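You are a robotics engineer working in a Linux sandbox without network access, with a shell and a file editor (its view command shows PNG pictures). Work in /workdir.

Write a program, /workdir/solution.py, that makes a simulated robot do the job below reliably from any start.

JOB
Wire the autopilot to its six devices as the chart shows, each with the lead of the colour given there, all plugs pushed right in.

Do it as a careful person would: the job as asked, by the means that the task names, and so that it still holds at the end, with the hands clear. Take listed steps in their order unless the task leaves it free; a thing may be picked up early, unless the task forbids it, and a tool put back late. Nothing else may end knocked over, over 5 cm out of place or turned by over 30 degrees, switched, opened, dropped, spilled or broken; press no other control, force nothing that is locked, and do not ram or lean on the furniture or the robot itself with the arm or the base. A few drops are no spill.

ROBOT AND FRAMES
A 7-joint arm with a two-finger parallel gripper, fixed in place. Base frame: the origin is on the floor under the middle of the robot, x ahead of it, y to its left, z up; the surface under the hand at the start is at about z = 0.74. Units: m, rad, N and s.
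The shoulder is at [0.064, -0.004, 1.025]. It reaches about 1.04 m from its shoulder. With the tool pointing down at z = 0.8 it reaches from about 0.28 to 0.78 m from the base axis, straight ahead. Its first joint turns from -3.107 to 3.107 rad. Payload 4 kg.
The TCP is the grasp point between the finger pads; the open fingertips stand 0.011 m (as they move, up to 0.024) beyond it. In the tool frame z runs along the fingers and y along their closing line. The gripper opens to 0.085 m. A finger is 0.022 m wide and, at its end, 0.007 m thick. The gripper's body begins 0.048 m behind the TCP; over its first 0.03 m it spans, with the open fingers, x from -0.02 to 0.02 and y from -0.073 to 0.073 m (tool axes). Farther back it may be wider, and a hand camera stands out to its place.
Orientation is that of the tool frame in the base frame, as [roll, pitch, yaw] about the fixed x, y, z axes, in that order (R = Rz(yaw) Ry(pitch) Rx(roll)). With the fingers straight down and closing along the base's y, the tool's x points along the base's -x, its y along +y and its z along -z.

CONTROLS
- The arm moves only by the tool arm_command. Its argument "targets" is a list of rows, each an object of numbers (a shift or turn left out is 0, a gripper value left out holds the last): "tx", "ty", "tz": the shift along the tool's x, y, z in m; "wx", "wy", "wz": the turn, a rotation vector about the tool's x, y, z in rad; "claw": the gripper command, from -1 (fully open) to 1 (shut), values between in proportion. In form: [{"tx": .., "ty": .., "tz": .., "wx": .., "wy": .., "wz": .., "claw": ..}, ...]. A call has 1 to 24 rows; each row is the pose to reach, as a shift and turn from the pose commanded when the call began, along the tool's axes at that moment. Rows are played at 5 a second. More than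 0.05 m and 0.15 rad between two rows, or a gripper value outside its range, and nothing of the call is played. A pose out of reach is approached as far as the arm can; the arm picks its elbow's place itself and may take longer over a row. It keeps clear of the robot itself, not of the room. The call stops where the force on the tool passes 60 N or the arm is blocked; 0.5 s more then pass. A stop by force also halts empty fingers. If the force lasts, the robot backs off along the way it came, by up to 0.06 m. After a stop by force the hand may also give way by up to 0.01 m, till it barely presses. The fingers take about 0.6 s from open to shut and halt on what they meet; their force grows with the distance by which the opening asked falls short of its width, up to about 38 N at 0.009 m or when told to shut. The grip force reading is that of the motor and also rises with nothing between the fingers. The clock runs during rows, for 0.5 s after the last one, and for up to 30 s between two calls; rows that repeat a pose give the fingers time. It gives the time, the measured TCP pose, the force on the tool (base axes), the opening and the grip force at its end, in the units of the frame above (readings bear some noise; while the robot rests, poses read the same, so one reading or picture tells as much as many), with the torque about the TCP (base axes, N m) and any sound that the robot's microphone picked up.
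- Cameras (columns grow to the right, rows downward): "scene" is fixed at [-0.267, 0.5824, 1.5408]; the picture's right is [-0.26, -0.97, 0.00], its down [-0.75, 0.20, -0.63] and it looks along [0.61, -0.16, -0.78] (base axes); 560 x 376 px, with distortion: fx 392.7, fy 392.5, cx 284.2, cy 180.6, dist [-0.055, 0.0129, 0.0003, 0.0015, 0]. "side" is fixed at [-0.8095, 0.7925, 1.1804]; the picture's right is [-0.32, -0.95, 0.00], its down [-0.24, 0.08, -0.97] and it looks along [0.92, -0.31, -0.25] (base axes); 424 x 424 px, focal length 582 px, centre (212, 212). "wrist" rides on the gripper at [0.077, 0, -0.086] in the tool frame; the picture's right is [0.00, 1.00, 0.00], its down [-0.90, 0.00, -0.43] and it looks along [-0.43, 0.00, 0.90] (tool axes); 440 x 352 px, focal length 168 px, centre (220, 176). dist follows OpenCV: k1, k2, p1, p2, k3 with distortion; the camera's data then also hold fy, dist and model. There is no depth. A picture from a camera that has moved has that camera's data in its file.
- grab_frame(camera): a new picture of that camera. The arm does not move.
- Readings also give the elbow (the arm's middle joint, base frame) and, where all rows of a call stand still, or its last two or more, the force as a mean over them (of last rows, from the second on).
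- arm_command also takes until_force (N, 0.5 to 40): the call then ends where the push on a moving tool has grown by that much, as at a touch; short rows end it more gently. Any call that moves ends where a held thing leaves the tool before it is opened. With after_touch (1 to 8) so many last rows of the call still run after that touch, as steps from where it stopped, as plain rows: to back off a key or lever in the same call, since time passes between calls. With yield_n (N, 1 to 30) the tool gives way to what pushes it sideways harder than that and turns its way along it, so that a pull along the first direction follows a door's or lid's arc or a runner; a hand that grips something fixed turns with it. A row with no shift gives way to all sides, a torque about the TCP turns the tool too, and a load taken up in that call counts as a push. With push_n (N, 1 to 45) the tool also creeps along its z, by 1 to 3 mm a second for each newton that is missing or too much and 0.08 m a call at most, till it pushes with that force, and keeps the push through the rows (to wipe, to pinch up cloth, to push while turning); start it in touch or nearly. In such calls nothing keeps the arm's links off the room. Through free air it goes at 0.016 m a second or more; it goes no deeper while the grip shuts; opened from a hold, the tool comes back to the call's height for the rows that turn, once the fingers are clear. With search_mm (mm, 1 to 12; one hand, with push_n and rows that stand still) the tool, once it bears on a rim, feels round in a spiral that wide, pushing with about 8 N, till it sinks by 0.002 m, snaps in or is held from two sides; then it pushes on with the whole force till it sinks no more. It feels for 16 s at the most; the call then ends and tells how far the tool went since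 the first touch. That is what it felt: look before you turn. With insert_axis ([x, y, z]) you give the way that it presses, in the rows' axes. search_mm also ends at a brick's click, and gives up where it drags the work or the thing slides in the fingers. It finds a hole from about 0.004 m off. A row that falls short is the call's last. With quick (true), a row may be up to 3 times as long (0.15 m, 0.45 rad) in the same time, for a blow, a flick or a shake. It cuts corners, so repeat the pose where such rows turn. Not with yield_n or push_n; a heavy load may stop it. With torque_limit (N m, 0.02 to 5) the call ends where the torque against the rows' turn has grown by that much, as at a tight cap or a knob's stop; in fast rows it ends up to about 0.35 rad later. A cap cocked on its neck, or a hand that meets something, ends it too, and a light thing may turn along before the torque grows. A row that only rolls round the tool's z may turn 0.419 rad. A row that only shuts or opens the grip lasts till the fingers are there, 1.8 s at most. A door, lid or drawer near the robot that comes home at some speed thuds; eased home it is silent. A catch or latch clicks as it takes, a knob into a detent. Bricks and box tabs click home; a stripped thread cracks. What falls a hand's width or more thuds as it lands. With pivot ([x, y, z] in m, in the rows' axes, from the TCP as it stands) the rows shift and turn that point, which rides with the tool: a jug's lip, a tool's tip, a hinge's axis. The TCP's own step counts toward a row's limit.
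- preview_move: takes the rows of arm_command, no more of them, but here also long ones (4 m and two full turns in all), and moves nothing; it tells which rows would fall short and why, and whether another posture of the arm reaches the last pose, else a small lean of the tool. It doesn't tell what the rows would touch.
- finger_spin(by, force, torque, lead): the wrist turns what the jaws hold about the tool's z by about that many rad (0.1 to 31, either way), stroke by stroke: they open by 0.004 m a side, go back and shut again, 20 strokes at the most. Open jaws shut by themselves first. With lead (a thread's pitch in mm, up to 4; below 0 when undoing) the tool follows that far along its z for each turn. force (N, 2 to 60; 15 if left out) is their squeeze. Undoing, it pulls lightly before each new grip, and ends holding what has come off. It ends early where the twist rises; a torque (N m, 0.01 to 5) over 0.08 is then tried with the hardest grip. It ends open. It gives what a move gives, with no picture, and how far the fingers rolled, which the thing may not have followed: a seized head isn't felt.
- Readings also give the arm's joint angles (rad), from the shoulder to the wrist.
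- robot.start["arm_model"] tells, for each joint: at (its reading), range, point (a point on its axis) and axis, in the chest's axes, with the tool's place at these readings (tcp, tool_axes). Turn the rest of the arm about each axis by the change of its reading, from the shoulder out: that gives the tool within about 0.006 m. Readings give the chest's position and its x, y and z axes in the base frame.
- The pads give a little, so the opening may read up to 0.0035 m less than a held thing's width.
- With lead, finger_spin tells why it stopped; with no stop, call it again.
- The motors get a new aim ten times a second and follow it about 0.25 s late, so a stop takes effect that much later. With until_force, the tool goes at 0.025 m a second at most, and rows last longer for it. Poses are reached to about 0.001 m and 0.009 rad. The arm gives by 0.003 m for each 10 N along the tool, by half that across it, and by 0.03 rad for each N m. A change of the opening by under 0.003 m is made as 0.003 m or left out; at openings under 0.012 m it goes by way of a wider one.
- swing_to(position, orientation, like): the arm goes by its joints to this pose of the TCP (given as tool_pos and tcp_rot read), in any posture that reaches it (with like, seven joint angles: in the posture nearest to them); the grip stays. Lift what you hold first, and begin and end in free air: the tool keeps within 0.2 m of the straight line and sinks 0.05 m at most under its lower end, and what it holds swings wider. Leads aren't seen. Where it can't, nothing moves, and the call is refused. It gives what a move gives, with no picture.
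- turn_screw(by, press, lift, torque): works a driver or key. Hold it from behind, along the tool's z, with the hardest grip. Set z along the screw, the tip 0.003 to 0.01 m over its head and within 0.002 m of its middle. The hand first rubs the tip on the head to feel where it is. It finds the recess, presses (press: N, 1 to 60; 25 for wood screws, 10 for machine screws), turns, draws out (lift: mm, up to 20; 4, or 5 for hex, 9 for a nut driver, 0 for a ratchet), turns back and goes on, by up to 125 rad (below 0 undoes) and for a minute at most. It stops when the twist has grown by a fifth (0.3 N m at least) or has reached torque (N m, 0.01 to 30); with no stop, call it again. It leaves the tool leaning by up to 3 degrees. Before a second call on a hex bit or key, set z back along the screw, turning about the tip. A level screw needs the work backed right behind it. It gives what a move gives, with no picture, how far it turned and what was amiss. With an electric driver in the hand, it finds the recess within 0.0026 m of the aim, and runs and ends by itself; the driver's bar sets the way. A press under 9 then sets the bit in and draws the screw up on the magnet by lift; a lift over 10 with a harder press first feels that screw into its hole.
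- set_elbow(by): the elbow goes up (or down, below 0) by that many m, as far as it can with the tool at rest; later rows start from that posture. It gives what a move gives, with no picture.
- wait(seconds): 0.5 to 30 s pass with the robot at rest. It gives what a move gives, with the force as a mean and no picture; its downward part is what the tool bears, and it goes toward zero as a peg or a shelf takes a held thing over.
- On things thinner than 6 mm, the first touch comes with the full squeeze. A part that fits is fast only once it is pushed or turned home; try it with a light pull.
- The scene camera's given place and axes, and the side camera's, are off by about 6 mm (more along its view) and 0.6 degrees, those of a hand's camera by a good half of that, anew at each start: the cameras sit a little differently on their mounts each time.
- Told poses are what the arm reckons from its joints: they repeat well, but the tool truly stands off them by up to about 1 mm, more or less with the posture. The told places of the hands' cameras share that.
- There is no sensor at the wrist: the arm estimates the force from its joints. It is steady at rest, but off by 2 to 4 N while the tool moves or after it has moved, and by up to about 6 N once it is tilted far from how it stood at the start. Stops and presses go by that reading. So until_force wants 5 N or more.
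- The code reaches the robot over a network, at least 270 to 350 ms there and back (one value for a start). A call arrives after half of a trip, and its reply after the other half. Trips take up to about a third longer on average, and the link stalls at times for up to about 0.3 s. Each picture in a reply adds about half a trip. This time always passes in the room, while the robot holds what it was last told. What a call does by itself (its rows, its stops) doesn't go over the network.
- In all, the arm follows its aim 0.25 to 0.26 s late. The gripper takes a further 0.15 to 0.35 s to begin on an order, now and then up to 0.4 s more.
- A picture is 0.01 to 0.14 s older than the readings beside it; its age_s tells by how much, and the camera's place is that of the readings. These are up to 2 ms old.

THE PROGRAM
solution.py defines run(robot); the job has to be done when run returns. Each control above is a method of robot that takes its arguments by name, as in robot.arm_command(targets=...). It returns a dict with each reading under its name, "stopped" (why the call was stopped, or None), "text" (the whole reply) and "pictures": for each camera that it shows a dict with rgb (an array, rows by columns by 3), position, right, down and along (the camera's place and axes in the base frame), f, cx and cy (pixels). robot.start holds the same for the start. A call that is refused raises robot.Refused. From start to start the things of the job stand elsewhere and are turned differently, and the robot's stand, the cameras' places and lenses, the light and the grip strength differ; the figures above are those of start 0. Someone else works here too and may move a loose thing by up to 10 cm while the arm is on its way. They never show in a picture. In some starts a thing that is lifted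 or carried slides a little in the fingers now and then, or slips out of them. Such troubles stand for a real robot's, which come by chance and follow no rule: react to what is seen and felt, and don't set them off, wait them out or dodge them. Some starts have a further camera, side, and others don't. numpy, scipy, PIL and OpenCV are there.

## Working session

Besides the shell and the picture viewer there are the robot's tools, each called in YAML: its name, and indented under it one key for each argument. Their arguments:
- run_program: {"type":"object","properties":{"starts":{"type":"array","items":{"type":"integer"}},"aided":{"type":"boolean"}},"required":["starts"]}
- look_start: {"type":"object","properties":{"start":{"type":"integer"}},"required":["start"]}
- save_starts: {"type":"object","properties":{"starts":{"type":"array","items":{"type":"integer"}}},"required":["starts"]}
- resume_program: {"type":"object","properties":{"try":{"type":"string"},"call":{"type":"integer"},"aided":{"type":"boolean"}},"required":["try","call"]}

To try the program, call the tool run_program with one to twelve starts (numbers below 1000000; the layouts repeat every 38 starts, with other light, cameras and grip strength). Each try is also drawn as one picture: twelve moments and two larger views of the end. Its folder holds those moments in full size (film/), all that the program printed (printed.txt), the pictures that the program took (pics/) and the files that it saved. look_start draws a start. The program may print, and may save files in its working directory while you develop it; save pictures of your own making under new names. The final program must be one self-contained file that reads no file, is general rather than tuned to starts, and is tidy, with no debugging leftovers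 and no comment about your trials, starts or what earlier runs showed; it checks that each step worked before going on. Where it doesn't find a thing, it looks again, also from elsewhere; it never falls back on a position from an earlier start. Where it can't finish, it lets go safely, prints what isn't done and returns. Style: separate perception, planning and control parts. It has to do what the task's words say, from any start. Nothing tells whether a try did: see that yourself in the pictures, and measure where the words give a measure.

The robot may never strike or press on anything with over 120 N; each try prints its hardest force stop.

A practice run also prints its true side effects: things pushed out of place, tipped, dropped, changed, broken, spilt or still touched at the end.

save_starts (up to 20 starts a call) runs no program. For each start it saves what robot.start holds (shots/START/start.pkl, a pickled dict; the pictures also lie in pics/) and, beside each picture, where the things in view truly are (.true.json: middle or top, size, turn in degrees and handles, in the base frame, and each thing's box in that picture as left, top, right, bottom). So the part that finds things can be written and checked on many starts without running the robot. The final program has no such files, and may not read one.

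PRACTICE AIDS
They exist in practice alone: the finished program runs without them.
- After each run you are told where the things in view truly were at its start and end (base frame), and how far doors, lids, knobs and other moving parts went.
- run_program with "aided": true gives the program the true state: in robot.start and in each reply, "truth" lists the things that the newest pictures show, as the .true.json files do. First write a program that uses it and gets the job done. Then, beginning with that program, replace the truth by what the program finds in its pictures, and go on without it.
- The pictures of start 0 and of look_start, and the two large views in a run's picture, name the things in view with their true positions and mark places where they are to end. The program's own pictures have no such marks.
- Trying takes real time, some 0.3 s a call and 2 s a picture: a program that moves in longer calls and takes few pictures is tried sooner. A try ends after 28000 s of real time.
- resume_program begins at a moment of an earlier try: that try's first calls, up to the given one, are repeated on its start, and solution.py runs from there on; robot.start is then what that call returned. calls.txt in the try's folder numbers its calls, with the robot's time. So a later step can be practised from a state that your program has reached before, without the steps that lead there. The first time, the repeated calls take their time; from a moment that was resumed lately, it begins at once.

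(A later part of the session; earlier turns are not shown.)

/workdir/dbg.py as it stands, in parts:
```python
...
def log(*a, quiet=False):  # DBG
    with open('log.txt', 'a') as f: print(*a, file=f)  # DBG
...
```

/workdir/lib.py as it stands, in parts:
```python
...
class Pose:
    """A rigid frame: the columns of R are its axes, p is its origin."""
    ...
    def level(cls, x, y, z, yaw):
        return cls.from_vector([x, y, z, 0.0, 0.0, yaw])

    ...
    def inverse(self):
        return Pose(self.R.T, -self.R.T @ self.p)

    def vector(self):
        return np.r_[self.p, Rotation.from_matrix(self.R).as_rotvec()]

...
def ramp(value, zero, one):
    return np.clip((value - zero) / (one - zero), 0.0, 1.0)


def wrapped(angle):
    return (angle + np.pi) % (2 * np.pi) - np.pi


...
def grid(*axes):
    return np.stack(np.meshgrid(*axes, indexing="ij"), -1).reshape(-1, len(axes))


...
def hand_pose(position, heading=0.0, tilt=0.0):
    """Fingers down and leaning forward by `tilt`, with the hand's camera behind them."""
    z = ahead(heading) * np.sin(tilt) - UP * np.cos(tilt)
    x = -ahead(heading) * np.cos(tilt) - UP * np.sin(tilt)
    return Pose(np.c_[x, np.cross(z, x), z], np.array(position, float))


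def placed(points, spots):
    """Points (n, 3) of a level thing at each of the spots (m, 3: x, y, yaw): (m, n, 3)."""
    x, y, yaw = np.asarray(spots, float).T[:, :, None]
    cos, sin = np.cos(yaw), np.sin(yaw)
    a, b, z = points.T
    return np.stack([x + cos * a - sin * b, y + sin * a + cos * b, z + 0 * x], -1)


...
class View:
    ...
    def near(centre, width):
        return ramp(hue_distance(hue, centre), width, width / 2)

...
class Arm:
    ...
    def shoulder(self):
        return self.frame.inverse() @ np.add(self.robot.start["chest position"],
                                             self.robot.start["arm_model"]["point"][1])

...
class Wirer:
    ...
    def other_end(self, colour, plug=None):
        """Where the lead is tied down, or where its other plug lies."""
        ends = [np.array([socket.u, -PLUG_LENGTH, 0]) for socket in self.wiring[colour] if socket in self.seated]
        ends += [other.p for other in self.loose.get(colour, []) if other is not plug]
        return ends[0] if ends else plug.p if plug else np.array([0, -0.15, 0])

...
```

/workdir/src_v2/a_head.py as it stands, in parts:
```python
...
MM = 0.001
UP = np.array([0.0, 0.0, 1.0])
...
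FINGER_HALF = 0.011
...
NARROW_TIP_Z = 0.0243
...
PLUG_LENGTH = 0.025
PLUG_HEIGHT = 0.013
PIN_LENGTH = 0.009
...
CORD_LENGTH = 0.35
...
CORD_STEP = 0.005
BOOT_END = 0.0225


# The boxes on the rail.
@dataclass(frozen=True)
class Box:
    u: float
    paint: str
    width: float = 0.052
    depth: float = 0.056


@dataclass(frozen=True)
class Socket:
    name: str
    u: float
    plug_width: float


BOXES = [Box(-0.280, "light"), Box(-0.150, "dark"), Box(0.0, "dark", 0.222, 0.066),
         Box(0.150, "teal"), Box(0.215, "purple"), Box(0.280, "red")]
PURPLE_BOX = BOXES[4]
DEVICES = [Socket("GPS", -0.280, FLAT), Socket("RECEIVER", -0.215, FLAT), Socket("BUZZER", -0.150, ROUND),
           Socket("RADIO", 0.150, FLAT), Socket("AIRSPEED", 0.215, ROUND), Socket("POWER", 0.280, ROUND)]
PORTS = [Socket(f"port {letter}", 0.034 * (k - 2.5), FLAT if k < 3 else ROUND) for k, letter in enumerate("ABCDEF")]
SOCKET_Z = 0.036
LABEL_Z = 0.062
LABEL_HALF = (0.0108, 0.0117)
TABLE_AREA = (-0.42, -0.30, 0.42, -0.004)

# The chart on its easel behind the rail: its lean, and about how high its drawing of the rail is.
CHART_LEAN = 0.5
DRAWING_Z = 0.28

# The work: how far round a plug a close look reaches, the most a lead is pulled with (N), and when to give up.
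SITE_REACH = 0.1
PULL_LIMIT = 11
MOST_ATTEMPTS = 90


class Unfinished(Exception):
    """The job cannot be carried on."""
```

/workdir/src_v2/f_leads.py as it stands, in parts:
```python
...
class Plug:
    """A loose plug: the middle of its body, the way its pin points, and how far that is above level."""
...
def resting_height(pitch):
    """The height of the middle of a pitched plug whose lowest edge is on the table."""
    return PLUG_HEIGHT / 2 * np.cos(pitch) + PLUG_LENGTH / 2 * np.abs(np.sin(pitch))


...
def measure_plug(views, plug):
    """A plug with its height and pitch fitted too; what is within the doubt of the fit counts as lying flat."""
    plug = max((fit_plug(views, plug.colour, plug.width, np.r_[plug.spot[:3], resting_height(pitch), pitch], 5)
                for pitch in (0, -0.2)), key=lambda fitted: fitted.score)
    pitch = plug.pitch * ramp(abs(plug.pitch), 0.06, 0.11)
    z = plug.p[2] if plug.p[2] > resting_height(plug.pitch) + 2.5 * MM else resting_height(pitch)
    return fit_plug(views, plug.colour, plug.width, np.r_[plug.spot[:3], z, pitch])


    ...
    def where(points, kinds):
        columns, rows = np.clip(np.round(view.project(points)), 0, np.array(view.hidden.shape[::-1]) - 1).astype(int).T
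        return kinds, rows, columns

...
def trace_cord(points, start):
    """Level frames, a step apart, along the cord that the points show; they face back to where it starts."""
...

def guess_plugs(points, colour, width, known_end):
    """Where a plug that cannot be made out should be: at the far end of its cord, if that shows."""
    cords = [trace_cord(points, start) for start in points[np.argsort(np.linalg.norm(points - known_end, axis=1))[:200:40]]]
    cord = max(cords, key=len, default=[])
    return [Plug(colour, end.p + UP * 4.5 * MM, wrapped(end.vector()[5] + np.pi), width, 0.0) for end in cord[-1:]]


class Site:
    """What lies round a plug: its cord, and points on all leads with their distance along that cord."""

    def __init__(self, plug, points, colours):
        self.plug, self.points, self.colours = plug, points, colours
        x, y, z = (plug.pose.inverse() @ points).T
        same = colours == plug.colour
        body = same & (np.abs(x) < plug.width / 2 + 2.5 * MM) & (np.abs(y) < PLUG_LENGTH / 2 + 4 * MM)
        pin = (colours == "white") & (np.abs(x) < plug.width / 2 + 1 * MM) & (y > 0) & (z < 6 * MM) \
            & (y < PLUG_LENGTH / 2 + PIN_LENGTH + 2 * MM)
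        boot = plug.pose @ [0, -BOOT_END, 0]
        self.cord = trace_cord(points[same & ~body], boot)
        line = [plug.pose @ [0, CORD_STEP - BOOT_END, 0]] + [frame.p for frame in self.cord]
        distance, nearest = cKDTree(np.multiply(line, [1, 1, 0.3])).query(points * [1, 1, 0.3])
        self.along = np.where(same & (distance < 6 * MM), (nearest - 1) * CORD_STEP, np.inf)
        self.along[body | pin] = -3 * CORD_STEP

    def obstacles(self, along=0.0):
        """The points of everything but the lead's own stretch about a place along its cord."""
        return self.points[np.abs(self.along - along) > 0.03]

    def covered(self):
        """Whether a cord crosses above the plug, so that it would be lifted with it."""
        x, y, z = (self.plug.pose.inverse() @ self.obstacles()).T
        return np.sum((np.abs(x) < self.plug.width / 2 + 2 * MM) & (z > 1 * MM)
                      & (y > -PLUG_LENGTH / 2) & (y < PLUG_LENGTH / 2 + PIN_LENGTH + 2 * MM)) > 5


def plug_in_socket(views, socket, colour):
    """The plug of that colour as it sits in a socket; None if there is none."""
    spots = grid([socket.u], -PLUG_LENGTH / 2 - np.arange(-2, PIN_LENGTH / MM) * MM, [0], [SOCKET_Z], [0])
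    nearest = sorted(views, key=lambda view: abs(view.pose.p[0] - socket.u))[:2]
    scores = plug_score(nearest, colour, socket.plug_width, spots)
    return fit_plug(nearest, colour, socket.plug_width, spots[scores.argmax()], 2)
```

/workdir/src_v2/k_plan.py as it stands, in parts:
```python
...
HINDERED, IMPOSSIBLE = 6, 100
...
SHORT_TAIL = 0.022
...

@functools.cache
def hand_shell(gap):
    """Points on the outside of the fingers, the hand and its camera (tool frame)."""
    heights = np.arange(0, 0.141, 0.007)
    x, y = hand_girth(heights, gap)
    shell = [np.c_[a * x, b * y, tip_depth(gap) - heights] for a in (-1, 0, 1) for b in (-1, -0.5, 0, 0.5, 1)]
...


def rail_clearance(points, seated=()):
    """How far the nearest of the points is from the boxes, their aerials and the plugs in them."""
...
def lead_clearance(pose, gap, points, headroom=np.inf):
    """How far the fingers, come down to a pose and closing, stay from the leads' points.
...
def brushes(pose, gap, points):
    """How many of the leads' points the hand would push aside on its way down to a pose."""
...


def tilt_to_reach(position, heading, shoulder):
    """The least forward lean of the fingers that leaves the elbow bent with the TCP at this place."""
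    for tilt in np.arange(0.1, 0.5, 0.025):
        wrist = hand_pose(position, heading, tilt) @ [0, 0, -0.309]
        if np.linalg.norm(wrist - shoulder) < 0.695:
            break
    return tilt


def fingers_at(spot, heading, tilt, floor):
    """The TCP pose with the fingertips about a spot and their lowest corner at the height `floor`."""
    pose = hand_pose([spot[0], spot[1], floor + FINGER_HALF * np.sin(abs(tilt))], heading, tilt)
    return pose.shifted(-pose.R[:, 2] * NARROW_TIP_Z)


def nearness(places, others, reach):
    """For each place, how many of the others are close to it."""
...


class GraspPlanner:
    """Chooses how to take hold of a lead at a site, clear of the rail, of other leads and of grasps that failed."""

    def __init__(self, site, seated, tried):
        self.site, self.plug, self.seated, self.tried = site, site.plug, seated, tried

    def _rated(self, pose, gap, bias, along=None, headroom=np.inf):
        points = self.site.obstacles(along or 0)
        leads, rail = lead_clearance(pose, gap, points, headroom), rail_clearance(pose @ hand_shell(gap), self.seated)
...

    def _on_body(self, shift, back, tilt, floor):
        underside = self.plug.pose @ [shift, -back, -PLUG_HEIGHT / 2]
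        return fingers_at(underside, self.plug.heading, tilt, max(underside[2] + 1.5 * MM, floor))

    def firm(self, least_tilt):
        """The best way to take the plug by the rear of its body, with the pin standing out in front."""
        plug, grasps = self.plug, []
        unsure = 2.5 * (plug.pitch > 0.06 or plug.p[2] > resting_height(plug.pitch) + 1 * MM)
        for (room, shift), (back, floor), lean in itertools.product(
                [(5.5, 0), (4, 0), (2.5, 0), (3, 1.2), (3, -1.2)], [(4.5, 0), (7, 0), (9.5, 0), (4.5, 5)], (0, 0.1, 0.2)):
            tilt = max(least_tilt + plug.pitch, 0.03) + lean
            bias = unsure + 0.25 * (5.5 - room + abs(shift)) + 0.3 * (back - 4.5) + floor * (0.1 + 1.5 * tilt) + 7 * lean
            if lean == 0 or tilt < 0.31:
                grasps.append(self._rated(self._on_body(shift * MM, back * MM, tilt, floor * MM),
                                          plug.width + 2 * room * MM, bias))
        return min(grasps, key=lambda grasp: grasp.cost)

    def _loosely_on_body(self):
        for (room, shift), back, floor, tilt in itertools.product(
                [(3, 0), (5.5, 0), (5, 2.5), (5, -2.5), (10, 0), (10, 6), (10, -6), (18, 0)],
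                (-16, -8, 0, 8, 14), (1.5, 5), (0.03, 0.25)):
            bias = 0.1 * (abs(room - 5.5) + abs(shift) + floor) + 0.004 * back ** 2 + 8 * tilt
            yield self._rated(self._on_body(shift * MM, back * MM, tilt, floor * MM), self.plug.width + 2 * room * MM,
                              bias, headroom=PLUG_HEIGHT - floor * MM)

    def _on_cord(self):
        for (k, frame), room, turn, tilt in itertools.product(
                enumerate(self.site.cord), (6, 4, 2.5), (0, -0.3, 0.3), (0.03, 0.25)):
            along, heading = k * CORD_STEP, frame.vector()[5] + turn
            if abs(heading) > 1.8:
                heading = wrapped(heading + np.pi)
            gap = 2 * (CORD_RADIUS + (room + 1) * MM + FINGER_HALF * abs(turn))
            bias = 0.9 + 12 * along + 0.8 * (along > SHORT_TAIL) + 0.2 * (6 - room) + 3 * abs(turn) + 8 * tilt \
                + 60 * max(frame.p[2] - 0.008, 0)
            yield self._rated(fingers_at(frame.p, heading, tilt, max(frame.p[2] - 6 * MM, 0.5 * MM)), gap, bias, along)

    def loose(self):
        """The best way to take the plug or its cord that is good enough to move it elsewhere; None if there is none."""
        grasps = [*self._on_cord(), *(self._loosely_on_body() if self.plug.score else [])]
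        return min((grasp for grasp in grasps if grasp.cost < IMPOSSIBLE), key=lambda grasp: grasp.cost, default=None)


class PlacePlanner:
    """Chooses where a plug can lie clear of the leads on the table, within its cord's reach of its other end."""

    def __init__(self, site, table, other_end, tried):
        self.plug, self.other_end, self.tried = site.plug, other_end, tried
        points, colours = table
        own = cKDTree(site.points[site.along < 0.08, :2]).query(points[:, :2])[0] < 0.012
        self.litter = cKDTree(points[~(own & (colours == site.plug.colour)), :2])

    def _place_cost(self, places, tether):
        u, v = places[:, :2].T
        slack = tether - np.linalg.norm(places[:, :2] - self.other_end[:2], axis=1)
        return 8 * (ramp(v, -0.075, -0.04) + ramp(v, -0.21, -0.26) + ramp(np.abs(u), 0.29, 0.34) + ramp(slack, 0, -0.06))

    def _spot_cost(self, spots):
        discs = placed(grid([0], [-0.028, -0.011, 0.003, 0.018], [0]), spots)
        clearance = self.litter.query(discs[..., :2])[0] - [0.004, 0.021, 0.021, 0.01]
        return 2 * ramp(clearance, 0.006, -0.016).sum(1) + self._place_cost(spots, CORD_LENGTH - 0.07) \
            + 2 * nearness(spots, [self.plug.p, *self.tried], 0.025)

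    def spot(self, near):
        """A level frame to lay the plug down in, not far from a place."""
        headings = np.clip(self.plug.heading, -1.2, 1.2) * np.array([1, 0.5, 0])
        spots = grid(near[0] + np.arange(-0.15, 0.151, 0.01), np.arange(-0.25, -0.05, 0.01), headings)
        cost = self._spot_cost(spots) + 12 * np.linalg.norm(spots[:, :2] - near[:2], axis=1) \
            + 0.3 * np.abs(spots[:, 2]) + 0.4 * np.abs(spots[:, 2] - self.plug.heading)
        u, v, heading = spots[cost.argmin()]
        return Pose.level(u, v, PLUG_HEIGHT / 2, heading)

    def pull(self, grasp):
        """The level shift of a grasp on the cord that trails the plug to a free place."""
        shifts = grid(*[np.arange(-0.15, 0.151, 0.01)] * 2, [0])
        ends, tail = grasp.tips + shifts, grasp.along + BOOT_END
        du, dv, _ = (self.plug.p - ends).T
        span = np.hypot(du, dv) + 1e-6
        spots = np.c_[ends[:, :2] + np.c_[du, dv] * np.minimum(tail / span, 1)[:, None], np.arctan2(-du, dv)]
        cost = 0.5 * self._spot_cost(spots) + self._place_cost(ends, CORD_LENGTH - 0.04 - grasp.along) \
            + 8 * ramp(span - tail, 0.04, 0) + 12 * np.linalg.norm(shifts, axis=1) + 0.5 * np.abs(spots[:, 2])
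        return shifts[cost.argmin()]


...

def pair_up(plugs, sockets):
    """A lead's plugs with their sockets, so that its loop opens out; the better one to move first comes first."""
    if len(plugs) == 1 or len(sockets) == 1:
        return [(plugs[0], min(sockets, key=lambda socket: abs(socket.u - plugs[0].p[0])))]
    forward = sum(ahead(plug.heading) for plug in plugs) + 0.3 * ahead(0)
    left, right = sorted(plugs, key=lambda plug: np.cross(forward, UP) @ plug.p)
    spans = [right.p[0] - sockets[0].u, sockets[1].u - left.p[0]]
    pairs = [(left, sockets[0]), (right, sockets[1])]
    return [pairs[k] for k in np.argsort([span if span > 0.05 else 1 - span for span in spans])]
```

```bash
cd /workdir && python3 - <<'E'
import re
def sub(f,a,b,n=1):
    s=open(f).read(); assert s.count(a)>=1,(f,a); open(f,'w').write(s.replace(a,b,n))
def between(f,a,b,new):
    s=open(f).read(); i=s.index(a); j=s.index(b,i) if b else len(s); open(f,'w').write(s[:i]+new+s[j:])

f='src/a_head.py'
sub(f,'''BOOT_END = 0.0225
''','''BOOT_END = 0.0225
# A lead that hangs by one plug: the height at which its other pin meets the table,
# and how far behind the hand that plug then comes to lie.
HANGING_LENGTH = 0.376
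HANGING_LAG = 0.043
''')
between(f,'# The work:','class Unfinished','''# The work: how far round a plug a close look reaches, the most a lead is pulled with (N), and when to give up.
SITE_REACH = 0.1
PULL_LIMIT = 8
MOST_ATTEMPTS = 70


''')

f='src/f_leads.py'
sub(f,'''    """A plug with its height and pitch fitted too; what is within the doubt of the fit counts as lying flat."""''',
'''    """A plug with its height and the dip of its pin fitted too; within the doubt of the fit it counts as lying flat."""''')
sub(f,"pitch = plug.pitch * ramp(abs(plug.pitch), 0.06, 0.11)","pitch = plug.pitch * ramp(plug.pitch, -0.06, -0.11)")
between(f,'def guess_plugs','def plug_in_socket','''def guess_plugs(points, colour, width, known_end):
    """Where a plug that cannot be made out should be: at the far end of its cord, if that shows."""
    points = points[(points[:, 1] < -PLUG_LENGTH) & (points[:, 1] > -0.28)]
    starts = points[np.argsort(np.linalg.norm(points - known_end, axis=1))[:200:40]]
    ends = [end for start in starts for end in trace_cord(points, start)[-1:]]
    ends.sort(key=lambda end: np.linalg.norm(end.p - known_end))
    return [Plug(colour, end.p + UP * 4.5 * MM, wrapped(end.vector()[5] + np.pi), width, 0.0) for end in ends[-1:]]


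class Site:
    """What lies round a plug: its cord, and points on all leads. Places on its lead count from the end of its boot."""

    def __init__(self, plug, points, colours):
        self.plug, self.points, self.colours = plug, points, colours
        x, y, z = (plug.pose.inverse() @ points).T
        same = colours == plug.colour
        body = same & (np.abs(x) < plug.width / 2 + 2.5 * MM) & (np.abs(y) < PLUG_LENGTH / 2 + 4 * MM)
        pin = (colours == "white") & (np.abs(x) < plug.width / 2 + 1 * MM) & (y > 0) & (z < 6 * MM) \\
            & (y < PLUG_LENGTH / 2 + PIN_LENGTH + 2 * MM)
        self.cord = trace_cord(points[same & ~body], plug.pose @ [0, -BOOT_END, 0])
        places = np.arange(-9, len(self.cord)) * CORD_STEP
        line = np.array([plug.pose @ [0, -BOOT_END - place, 0] for place in places[:9]] + [at.p for at in self.cord])
        distance, nearest = cKDTree(line[8:] * [1, 1, 0.3]).query(points * [1, 1, 0.3])
        self.along = np.where(same & (distance < 6 * MM), places[8:][nearest], np.inf)
        self.along[body | pin] = -3 * CORD_STEP
        distance, nearest = cKDTree(line[:, :2]).query(points[:, :2])
        self.crossings = places[nearest][(distance < 3.5 * MM) & (np.abs(self.along - places[nearest]) > 0.04)]

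    def obstacles(self, along=0.0):
        """The points of everything but the lead's own stretch about a place along its cord."""
        return self.points[np.abs(self.along - along) > 0.03]

    def burden(self, first, last):
        """How likely it is, from 0 to 1, that lifting a stretch of the lead takes another cord up with it."""
        apart = np.maximum(first - self.crossings, self.crossings - last)
        return ramp(np.sort(np.r_[apart, [1] * 3])[2], 0.028, 0.012)


def seated_plug(socket, colour):
    return Plug(colour, np.array([socket.u, -PLUG_LENGTH / 2, SOCKET_Z]), 0.0, socket.plug_width, 0.0)


''')
sub(f,'''"""The plug of that colour as it sits in a socket; None if there is none."""''','''"""The plug of that colour as it sits in a socket; its score is low if there is none."""''')

f='src/k_plan.py'
between(f,'@dataclass\nclass Grasp','@functools.cache','''@dataclass
class Grasp:
    """Where the TCP goes, the opening on the way, how bad a choice it is, and the place along the cord if on that.

    Only a `firm` grasp is good for pushing the plug in.
    """
    pose: Pose
    gap: float
    cost: float = 0.0
    along: float = None
    firm: bool = False

    @property
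    def tips(self):
        return self.pose @ [0, 0, NARROW_TIP_Z]

    @property
    def carries_plug(self):
        return self.along is None or self.along <= SHORT_TAIL


@dataclass
class Landing:
    """Where a hanging lead's free plug is to lie, the way (+1 or -1) along u that the hand goes on, and its goal."""
    p: np.ndarray
    way: int
    socket: Socket


''')
between(f,'def tilt_to_reach','def fingers_at','''def in_reach(pose, shoulder):
    """Whether the elbow is still bent with the hand at this pose."""
    return np.linalg.norm(pose @ [0, 0, -0.309] - shoulder) < 0.695


def tilt_to_reach(position, heading, shoulder):
    """The least forward lean of the fingers that brings the TCP within reach of this place."""
    return next((tilt for tilt in np.arange(0.1, 0.7, 0.025) if in_reach(hand_pose(position, heading, tilt), shoulder)), 0.7)


def leant_to_reach(pose, shoulder):
    """The pose with the fingers leaning away from the robot as far as it takes to reach it."""
    axis = np.cross(pose.p - shoulder, UP)
    leans = Rotation.from_rotvec(np.arange(0, 0.7, 0.025)[:, None] * axis / np.linalg.norm(axis)).as_matrix()
    poses = [Pose(lean @ pose.R, pose.p) for lean in leans]
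    return next((leant for leant in poses if in_reach(leant, shoulder)), poses[-1])


def kept_off(position, shoulder):
    """The position, moved outward if it is too near the robot for the elbow."""
    outward = np.subtract(position, shoulder) * [1, 1, 0]
    return position + outward * max(0.255 / np.linalg.norm(outward) - 1, 0)


''')
between(f,'class GraspPlanner','    def _on_body','''def socket_grasp(plug, shoulder):
    """The firm grasp on a plug that sits in a socket."""
    pose = fingers_at(plug.pose @ [0, -4.5 * MM, 0], 0, tilt_to_reach(plug.p + UP * 0.02, 0, shoulder), SOCKET_Z - 5 * MM)
    return Grasp(pose, plug.width + 7 * MM, firm=True)


def long_leg(site, grasp):
    """A level frame at a grasp, facing away from the longer part of the lead, and how far down that part hangs."""
    if grasp.along is None:
        return site.plug.level_pose, HANGING_LENGTH
    at, rest = site.cord[round(grasp.along / CORD_STEP)], CORD_LENGTH - 0.02 - grasp.along
    return at @ Pose.level(0, 0, 0, np.pi * (rest < grasp.along)), HANGING_LENGTH - 0.01 - min(grasp.along, rest)


class GraspPlanner:
    """Chooses how to take hold of a lead at a site, clear of the rail, of other leads and of grasps that failed.

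    Unless the lead is known to lie `on_top`, a cord that crosses it near the grasp counts against that.
    """

    def __init__(self, site, seated, tried, on_top):
        self.site, self.plug, self.seated, self.tried, self.on_top = site, site.plug, seated, tried, on_top

    def _rated(self, grasp, headroom=np.inf):
        pose, gap, along = grasp.pose, grasp.gap, grasp.along
        points = self.site.obstacles(along or 0)
        leads, rail = lead_clearance(pose, gap, points, headroom), rail_clearance(pose @ hand_shell(gap), self.seated)
        stiff = (-np.inf if grasp.carries_plug else along - FINGER_HALF, 0 if along is None else along + FINGER_HALF)
        grasp.cost += 2 * ramp(leads, 2.5 * MM, 0) + 2 * ramp(rail, 6 * MM, 2 * MM) \\
            + ramp(brushes(pose, gap, points), 0, 60) + 2 * nearness(grasp.tips, self.tried, 0.012) \\
            + (HINDERED - leads / MM) * (leads < 0.3 * MM) + IMPOSSIBLE * (rail < 2 * MM) \\
            + (0 if self.on_top else HINDERED * self.site.burden(*stiff))
        return grasp

''')
sub(f,'''        unsure = 2.5 * (plug.pitch > 0.06 or plug.p[2] > resting_height(plug.pitch) + 1 * MM)''','''        unsure = 2.5 * (plug.p[2] > resting_height(plug.pitch) + 1 * MM) + IMPOSSIBLE * (plug.score == 0)''')
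sub(f,'''                grasps.append(self._rated(self._on_body(shift * MM, back * MM, tilt, floor * MM),
                                          plug.width + 2 * room * MM, bias))''','''                pose = self._on_body(shift * MM, back * MM, tilt, floor * MM)
                grasps.append(self._rated(Grasp(pose, plug.width + 2 * room * MM, bias, firm=True)))''')
sub(f,'''            yield self._rated(self._on_body(shift * MM, back * MM, tilt, floor * MM), self.plug.width + 2 * room * MM,
                              bias, headroom=PLUG_HEIGHT - floor * MM)''','''            pose = self._on_body(shift * MM, back * MM, tilt, floor * MM)
            yield self._rated(Grasp(pose, self.plug.width + 2 * room * MM, bias), headroom=PLUG_HEIGHT - floor * MM)''')
sub(f,'''            yield self._rated(fingers_at(frame.p, heading, tilt, max(frame.p[2] - 6 * MM, 0.5 * MM)), gap, bias, along)''',
'''            pose = fingers_at(frame.p, heading, tilt, max(frame.p[2] - 6 * MM, 0.5 * MM))
            yield self._rated(Grasp(pose, gap, bias, along))''')
between(f,'    def loose(self)','    def pull(self','''    def loose(self):
        """The best way, if any, to take the plug or its cord that is good enough to move it elsewhere."""
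        grasps = [*self._on_cord(), *(self._loosely_on_body() if self.plug.score else [])]
        return sorted(grasps, key=lambda grasp: grasp.cost)[:1]


def crowding(litter, spots):
    """How much of the litter is in the way of the fingers with a plug lying at each of the spots (u, v, heading)."""
    discs = placed(grid([0], [-0.028, -0.011, 0.003, 0.018], [0]), spots)
    clearance = litter.query(discs[..., :2])[0] - [0.004, 0.021, 0.021, 0.01]
    return (1.7 * ramp(clearance, 0.004, -0.016) + 0.5 * ramp(clearance, 0.025, 0)).sum(1)


def awkwardness(places, shoulder):
    """How near each of the places is to the rail, to the table's edges or to the robot."""
    u, v = places[:, :2].T
    return 8 * (ramp(v, -0.075, -0.04) + ramp(v, -0.21, -0.26) + ramp(np.abs(u), 0.29, 0.34)
                + ramp(np.hypot(u - shoulder[0], v - shoulder[1]), 0.3, 0.25))


def choose_landing(table, colour, sockets, shoulder, tried):
    """The best landing of a lead: its free plug clear of the other leads, and the cord about stretched."""
    points, colours = table
    spots = grid(np.arange(-0.3, 0.301, 0.01), np.arange(-0.24, -0.095, 0.01), [np.pi / 2, -np.pi / 2])
    u, v, way = spots[:, 0], spots[:, 1], np.sign(spots[:, 2])
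    onward = (np.where(way > 0, sockets[1].u, sockets[0].u) - u) * way
    span = np.hypot(onward, v + BOOT_END)
    cost = crowding(cKDTree(points[colours != colour, :2]), spots) + awkwardness(spots, shoulder) \\
        + 8 * ramp(span, 0.28, 0.36) + 4 * ramp(span, 0.25, 0.12) + 8 * ramp(onward, 0.15, -0.02) + ramp(v, -0.16, -0.1) \\
        + 2 * ramp(np.hypot(u - shoulder[0], v - shoulder[1]), 0.5, 0.65) + nearness(spots, tried, 0.04)
    best = cost.argmin()
    log('  landing', spots[best] * [1e3, 1e3, 1], round(cost[best], 1))  # DBG
    return Landing(np.array([u[best], v[best], 0]), way[best], sockets[int(way[best] > 0)])


def laying_path(landing, length):
    """Places for the hand: with the lead hanging over its landing, as its plug meets the table, and on till that lies."""
    steps = [(0, 1 + 0.044 / length), (0, 0.97), (0.2, 0.9), (0.37, 0.78), (0.52, 0.57)]
    return [landing.p + [landing.way * (HANGING_LAG + along * length), 0, up * length] for along, up in steps]


class PlacePlanner:
    """Chooses where a plug can lie clear of the leads on the table, within its cord's reach of its other end."""

    def __init__(self, plug, litter, other_end, shoulder, tried):
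        self.plug, self.litter = plug, cKDTree(litter[:, :2])
        self.other_end, self.shoulder, self.tried = other_end, shoulder, tried

    def _place_cost(self, places, tether):
        slack = tether - np.linalg.norm(places[:, :2] - self.other_end[:2], axis=1)
        return awkwardness(places, self.shoulder) + 8 * ramp(slack, 0, -0.06)

    def _spot_cost(self, spots):
        return crowding(self.litter, spots) + self._place_cost(spots, CORD_LENGTH - 0.07) \\
            + 2 * nearness(spots, [self.plug.p, *self.tried], 0.04)

    def spot(self, near):
        """A level frame to lay the plug down in, not far from a place."""
        headings = np.clip(self.plug.heading, -1.2, 1.2) * np.array([1, 0.5, 0])
        spots = grid(near[0] + np.arange(-0.15, 0.151, 0.01), np.arange(-0.25, -0.05, 0.01), headings)
        cost = self._spot_cost(spots) + 12 * np.linalg.norm(spots[:, :2] - near[:2], axis=1) \\
            + 0.3 * np.abs(spots[:, 2]) + 0.4 * np.abs(spots[:, 2] - self.plug.heading)
        u, v, heading = spots[cost.argmin()]
        return Pose.level(u, v, PLUG_HEIGHT / 2, heading)

''')
between(f,'\n\ndef pair_up',None,'')
E
tail -30 src/k_plan.py
```

```text
        return Pose.level(u, v, PLUG_HEIGHT / 2, heading)

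    def pull(self, grasp):
        """The level shift of a grasp on the cord that trails the plug to a free place."""
        shifts = grid(*[np.arange(-0.15, 0.151, 0.01)] * 2, [0])
        ends, tail = grasp.tips + shifts, grasp.along + BOOT_END
        du, dv, _ = (self.plug.p - ends).T
        span = np.hypot(du, dv) + 1e-6
        spots = np.c_[ends[:, :2] + np.c_[du, dv] * np.minimum(tail / span, 1)[:, None], np.arctan2(-du, dv)]
        cost = 0.5 * self._spot_cost(spots) + self._place_cost(ends, CORD_LENGTH - 0.04 - grasp.along) \
            + 8 * ramp(span - tail, 0.04, 0) + 12 * np.linalg.norm(shifts, axis=1) + 0.5 * np.abs(spots[:, 2])
        return shifts[cost.argmin()]


def final_loop(sockets):
    """Points (u, v) along the loop that a lead makes once it joins its two sockets."""
    left, right = (socket.u for socket in sockets)
    depth = np.sqrt(max(CORD_LENGTH ** 2 - (1.15 * (right - left)) ** 2, 0)) / 2
    return np.c_[np.linspace(left, right, 60), -0.03 - depth * (1 - np.linspace(-1, 1, 60) ** 2)]


def next_lead(wiring, loose, trouble):
    """The lead to begin with, so that finished loops come to lie on few of the plugs still loose."""
    def covers(first, later):
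        loop = final_loop(wiring[first])
        return sum(ramp(np.linalg.norm(loop - plug.p[:2], axis=1).min(), 0.035, 0.012) for plug in loose[later])

    cost = {pair: covers(*pair) for pair in itertools.permutations(loose, 2)}
    return min(itertools.permutations(loose),
               key=lambda order: trouble[order[0]] + sum(cost[pair] for pair in itertools.combinations(order, 2)))[0]
```

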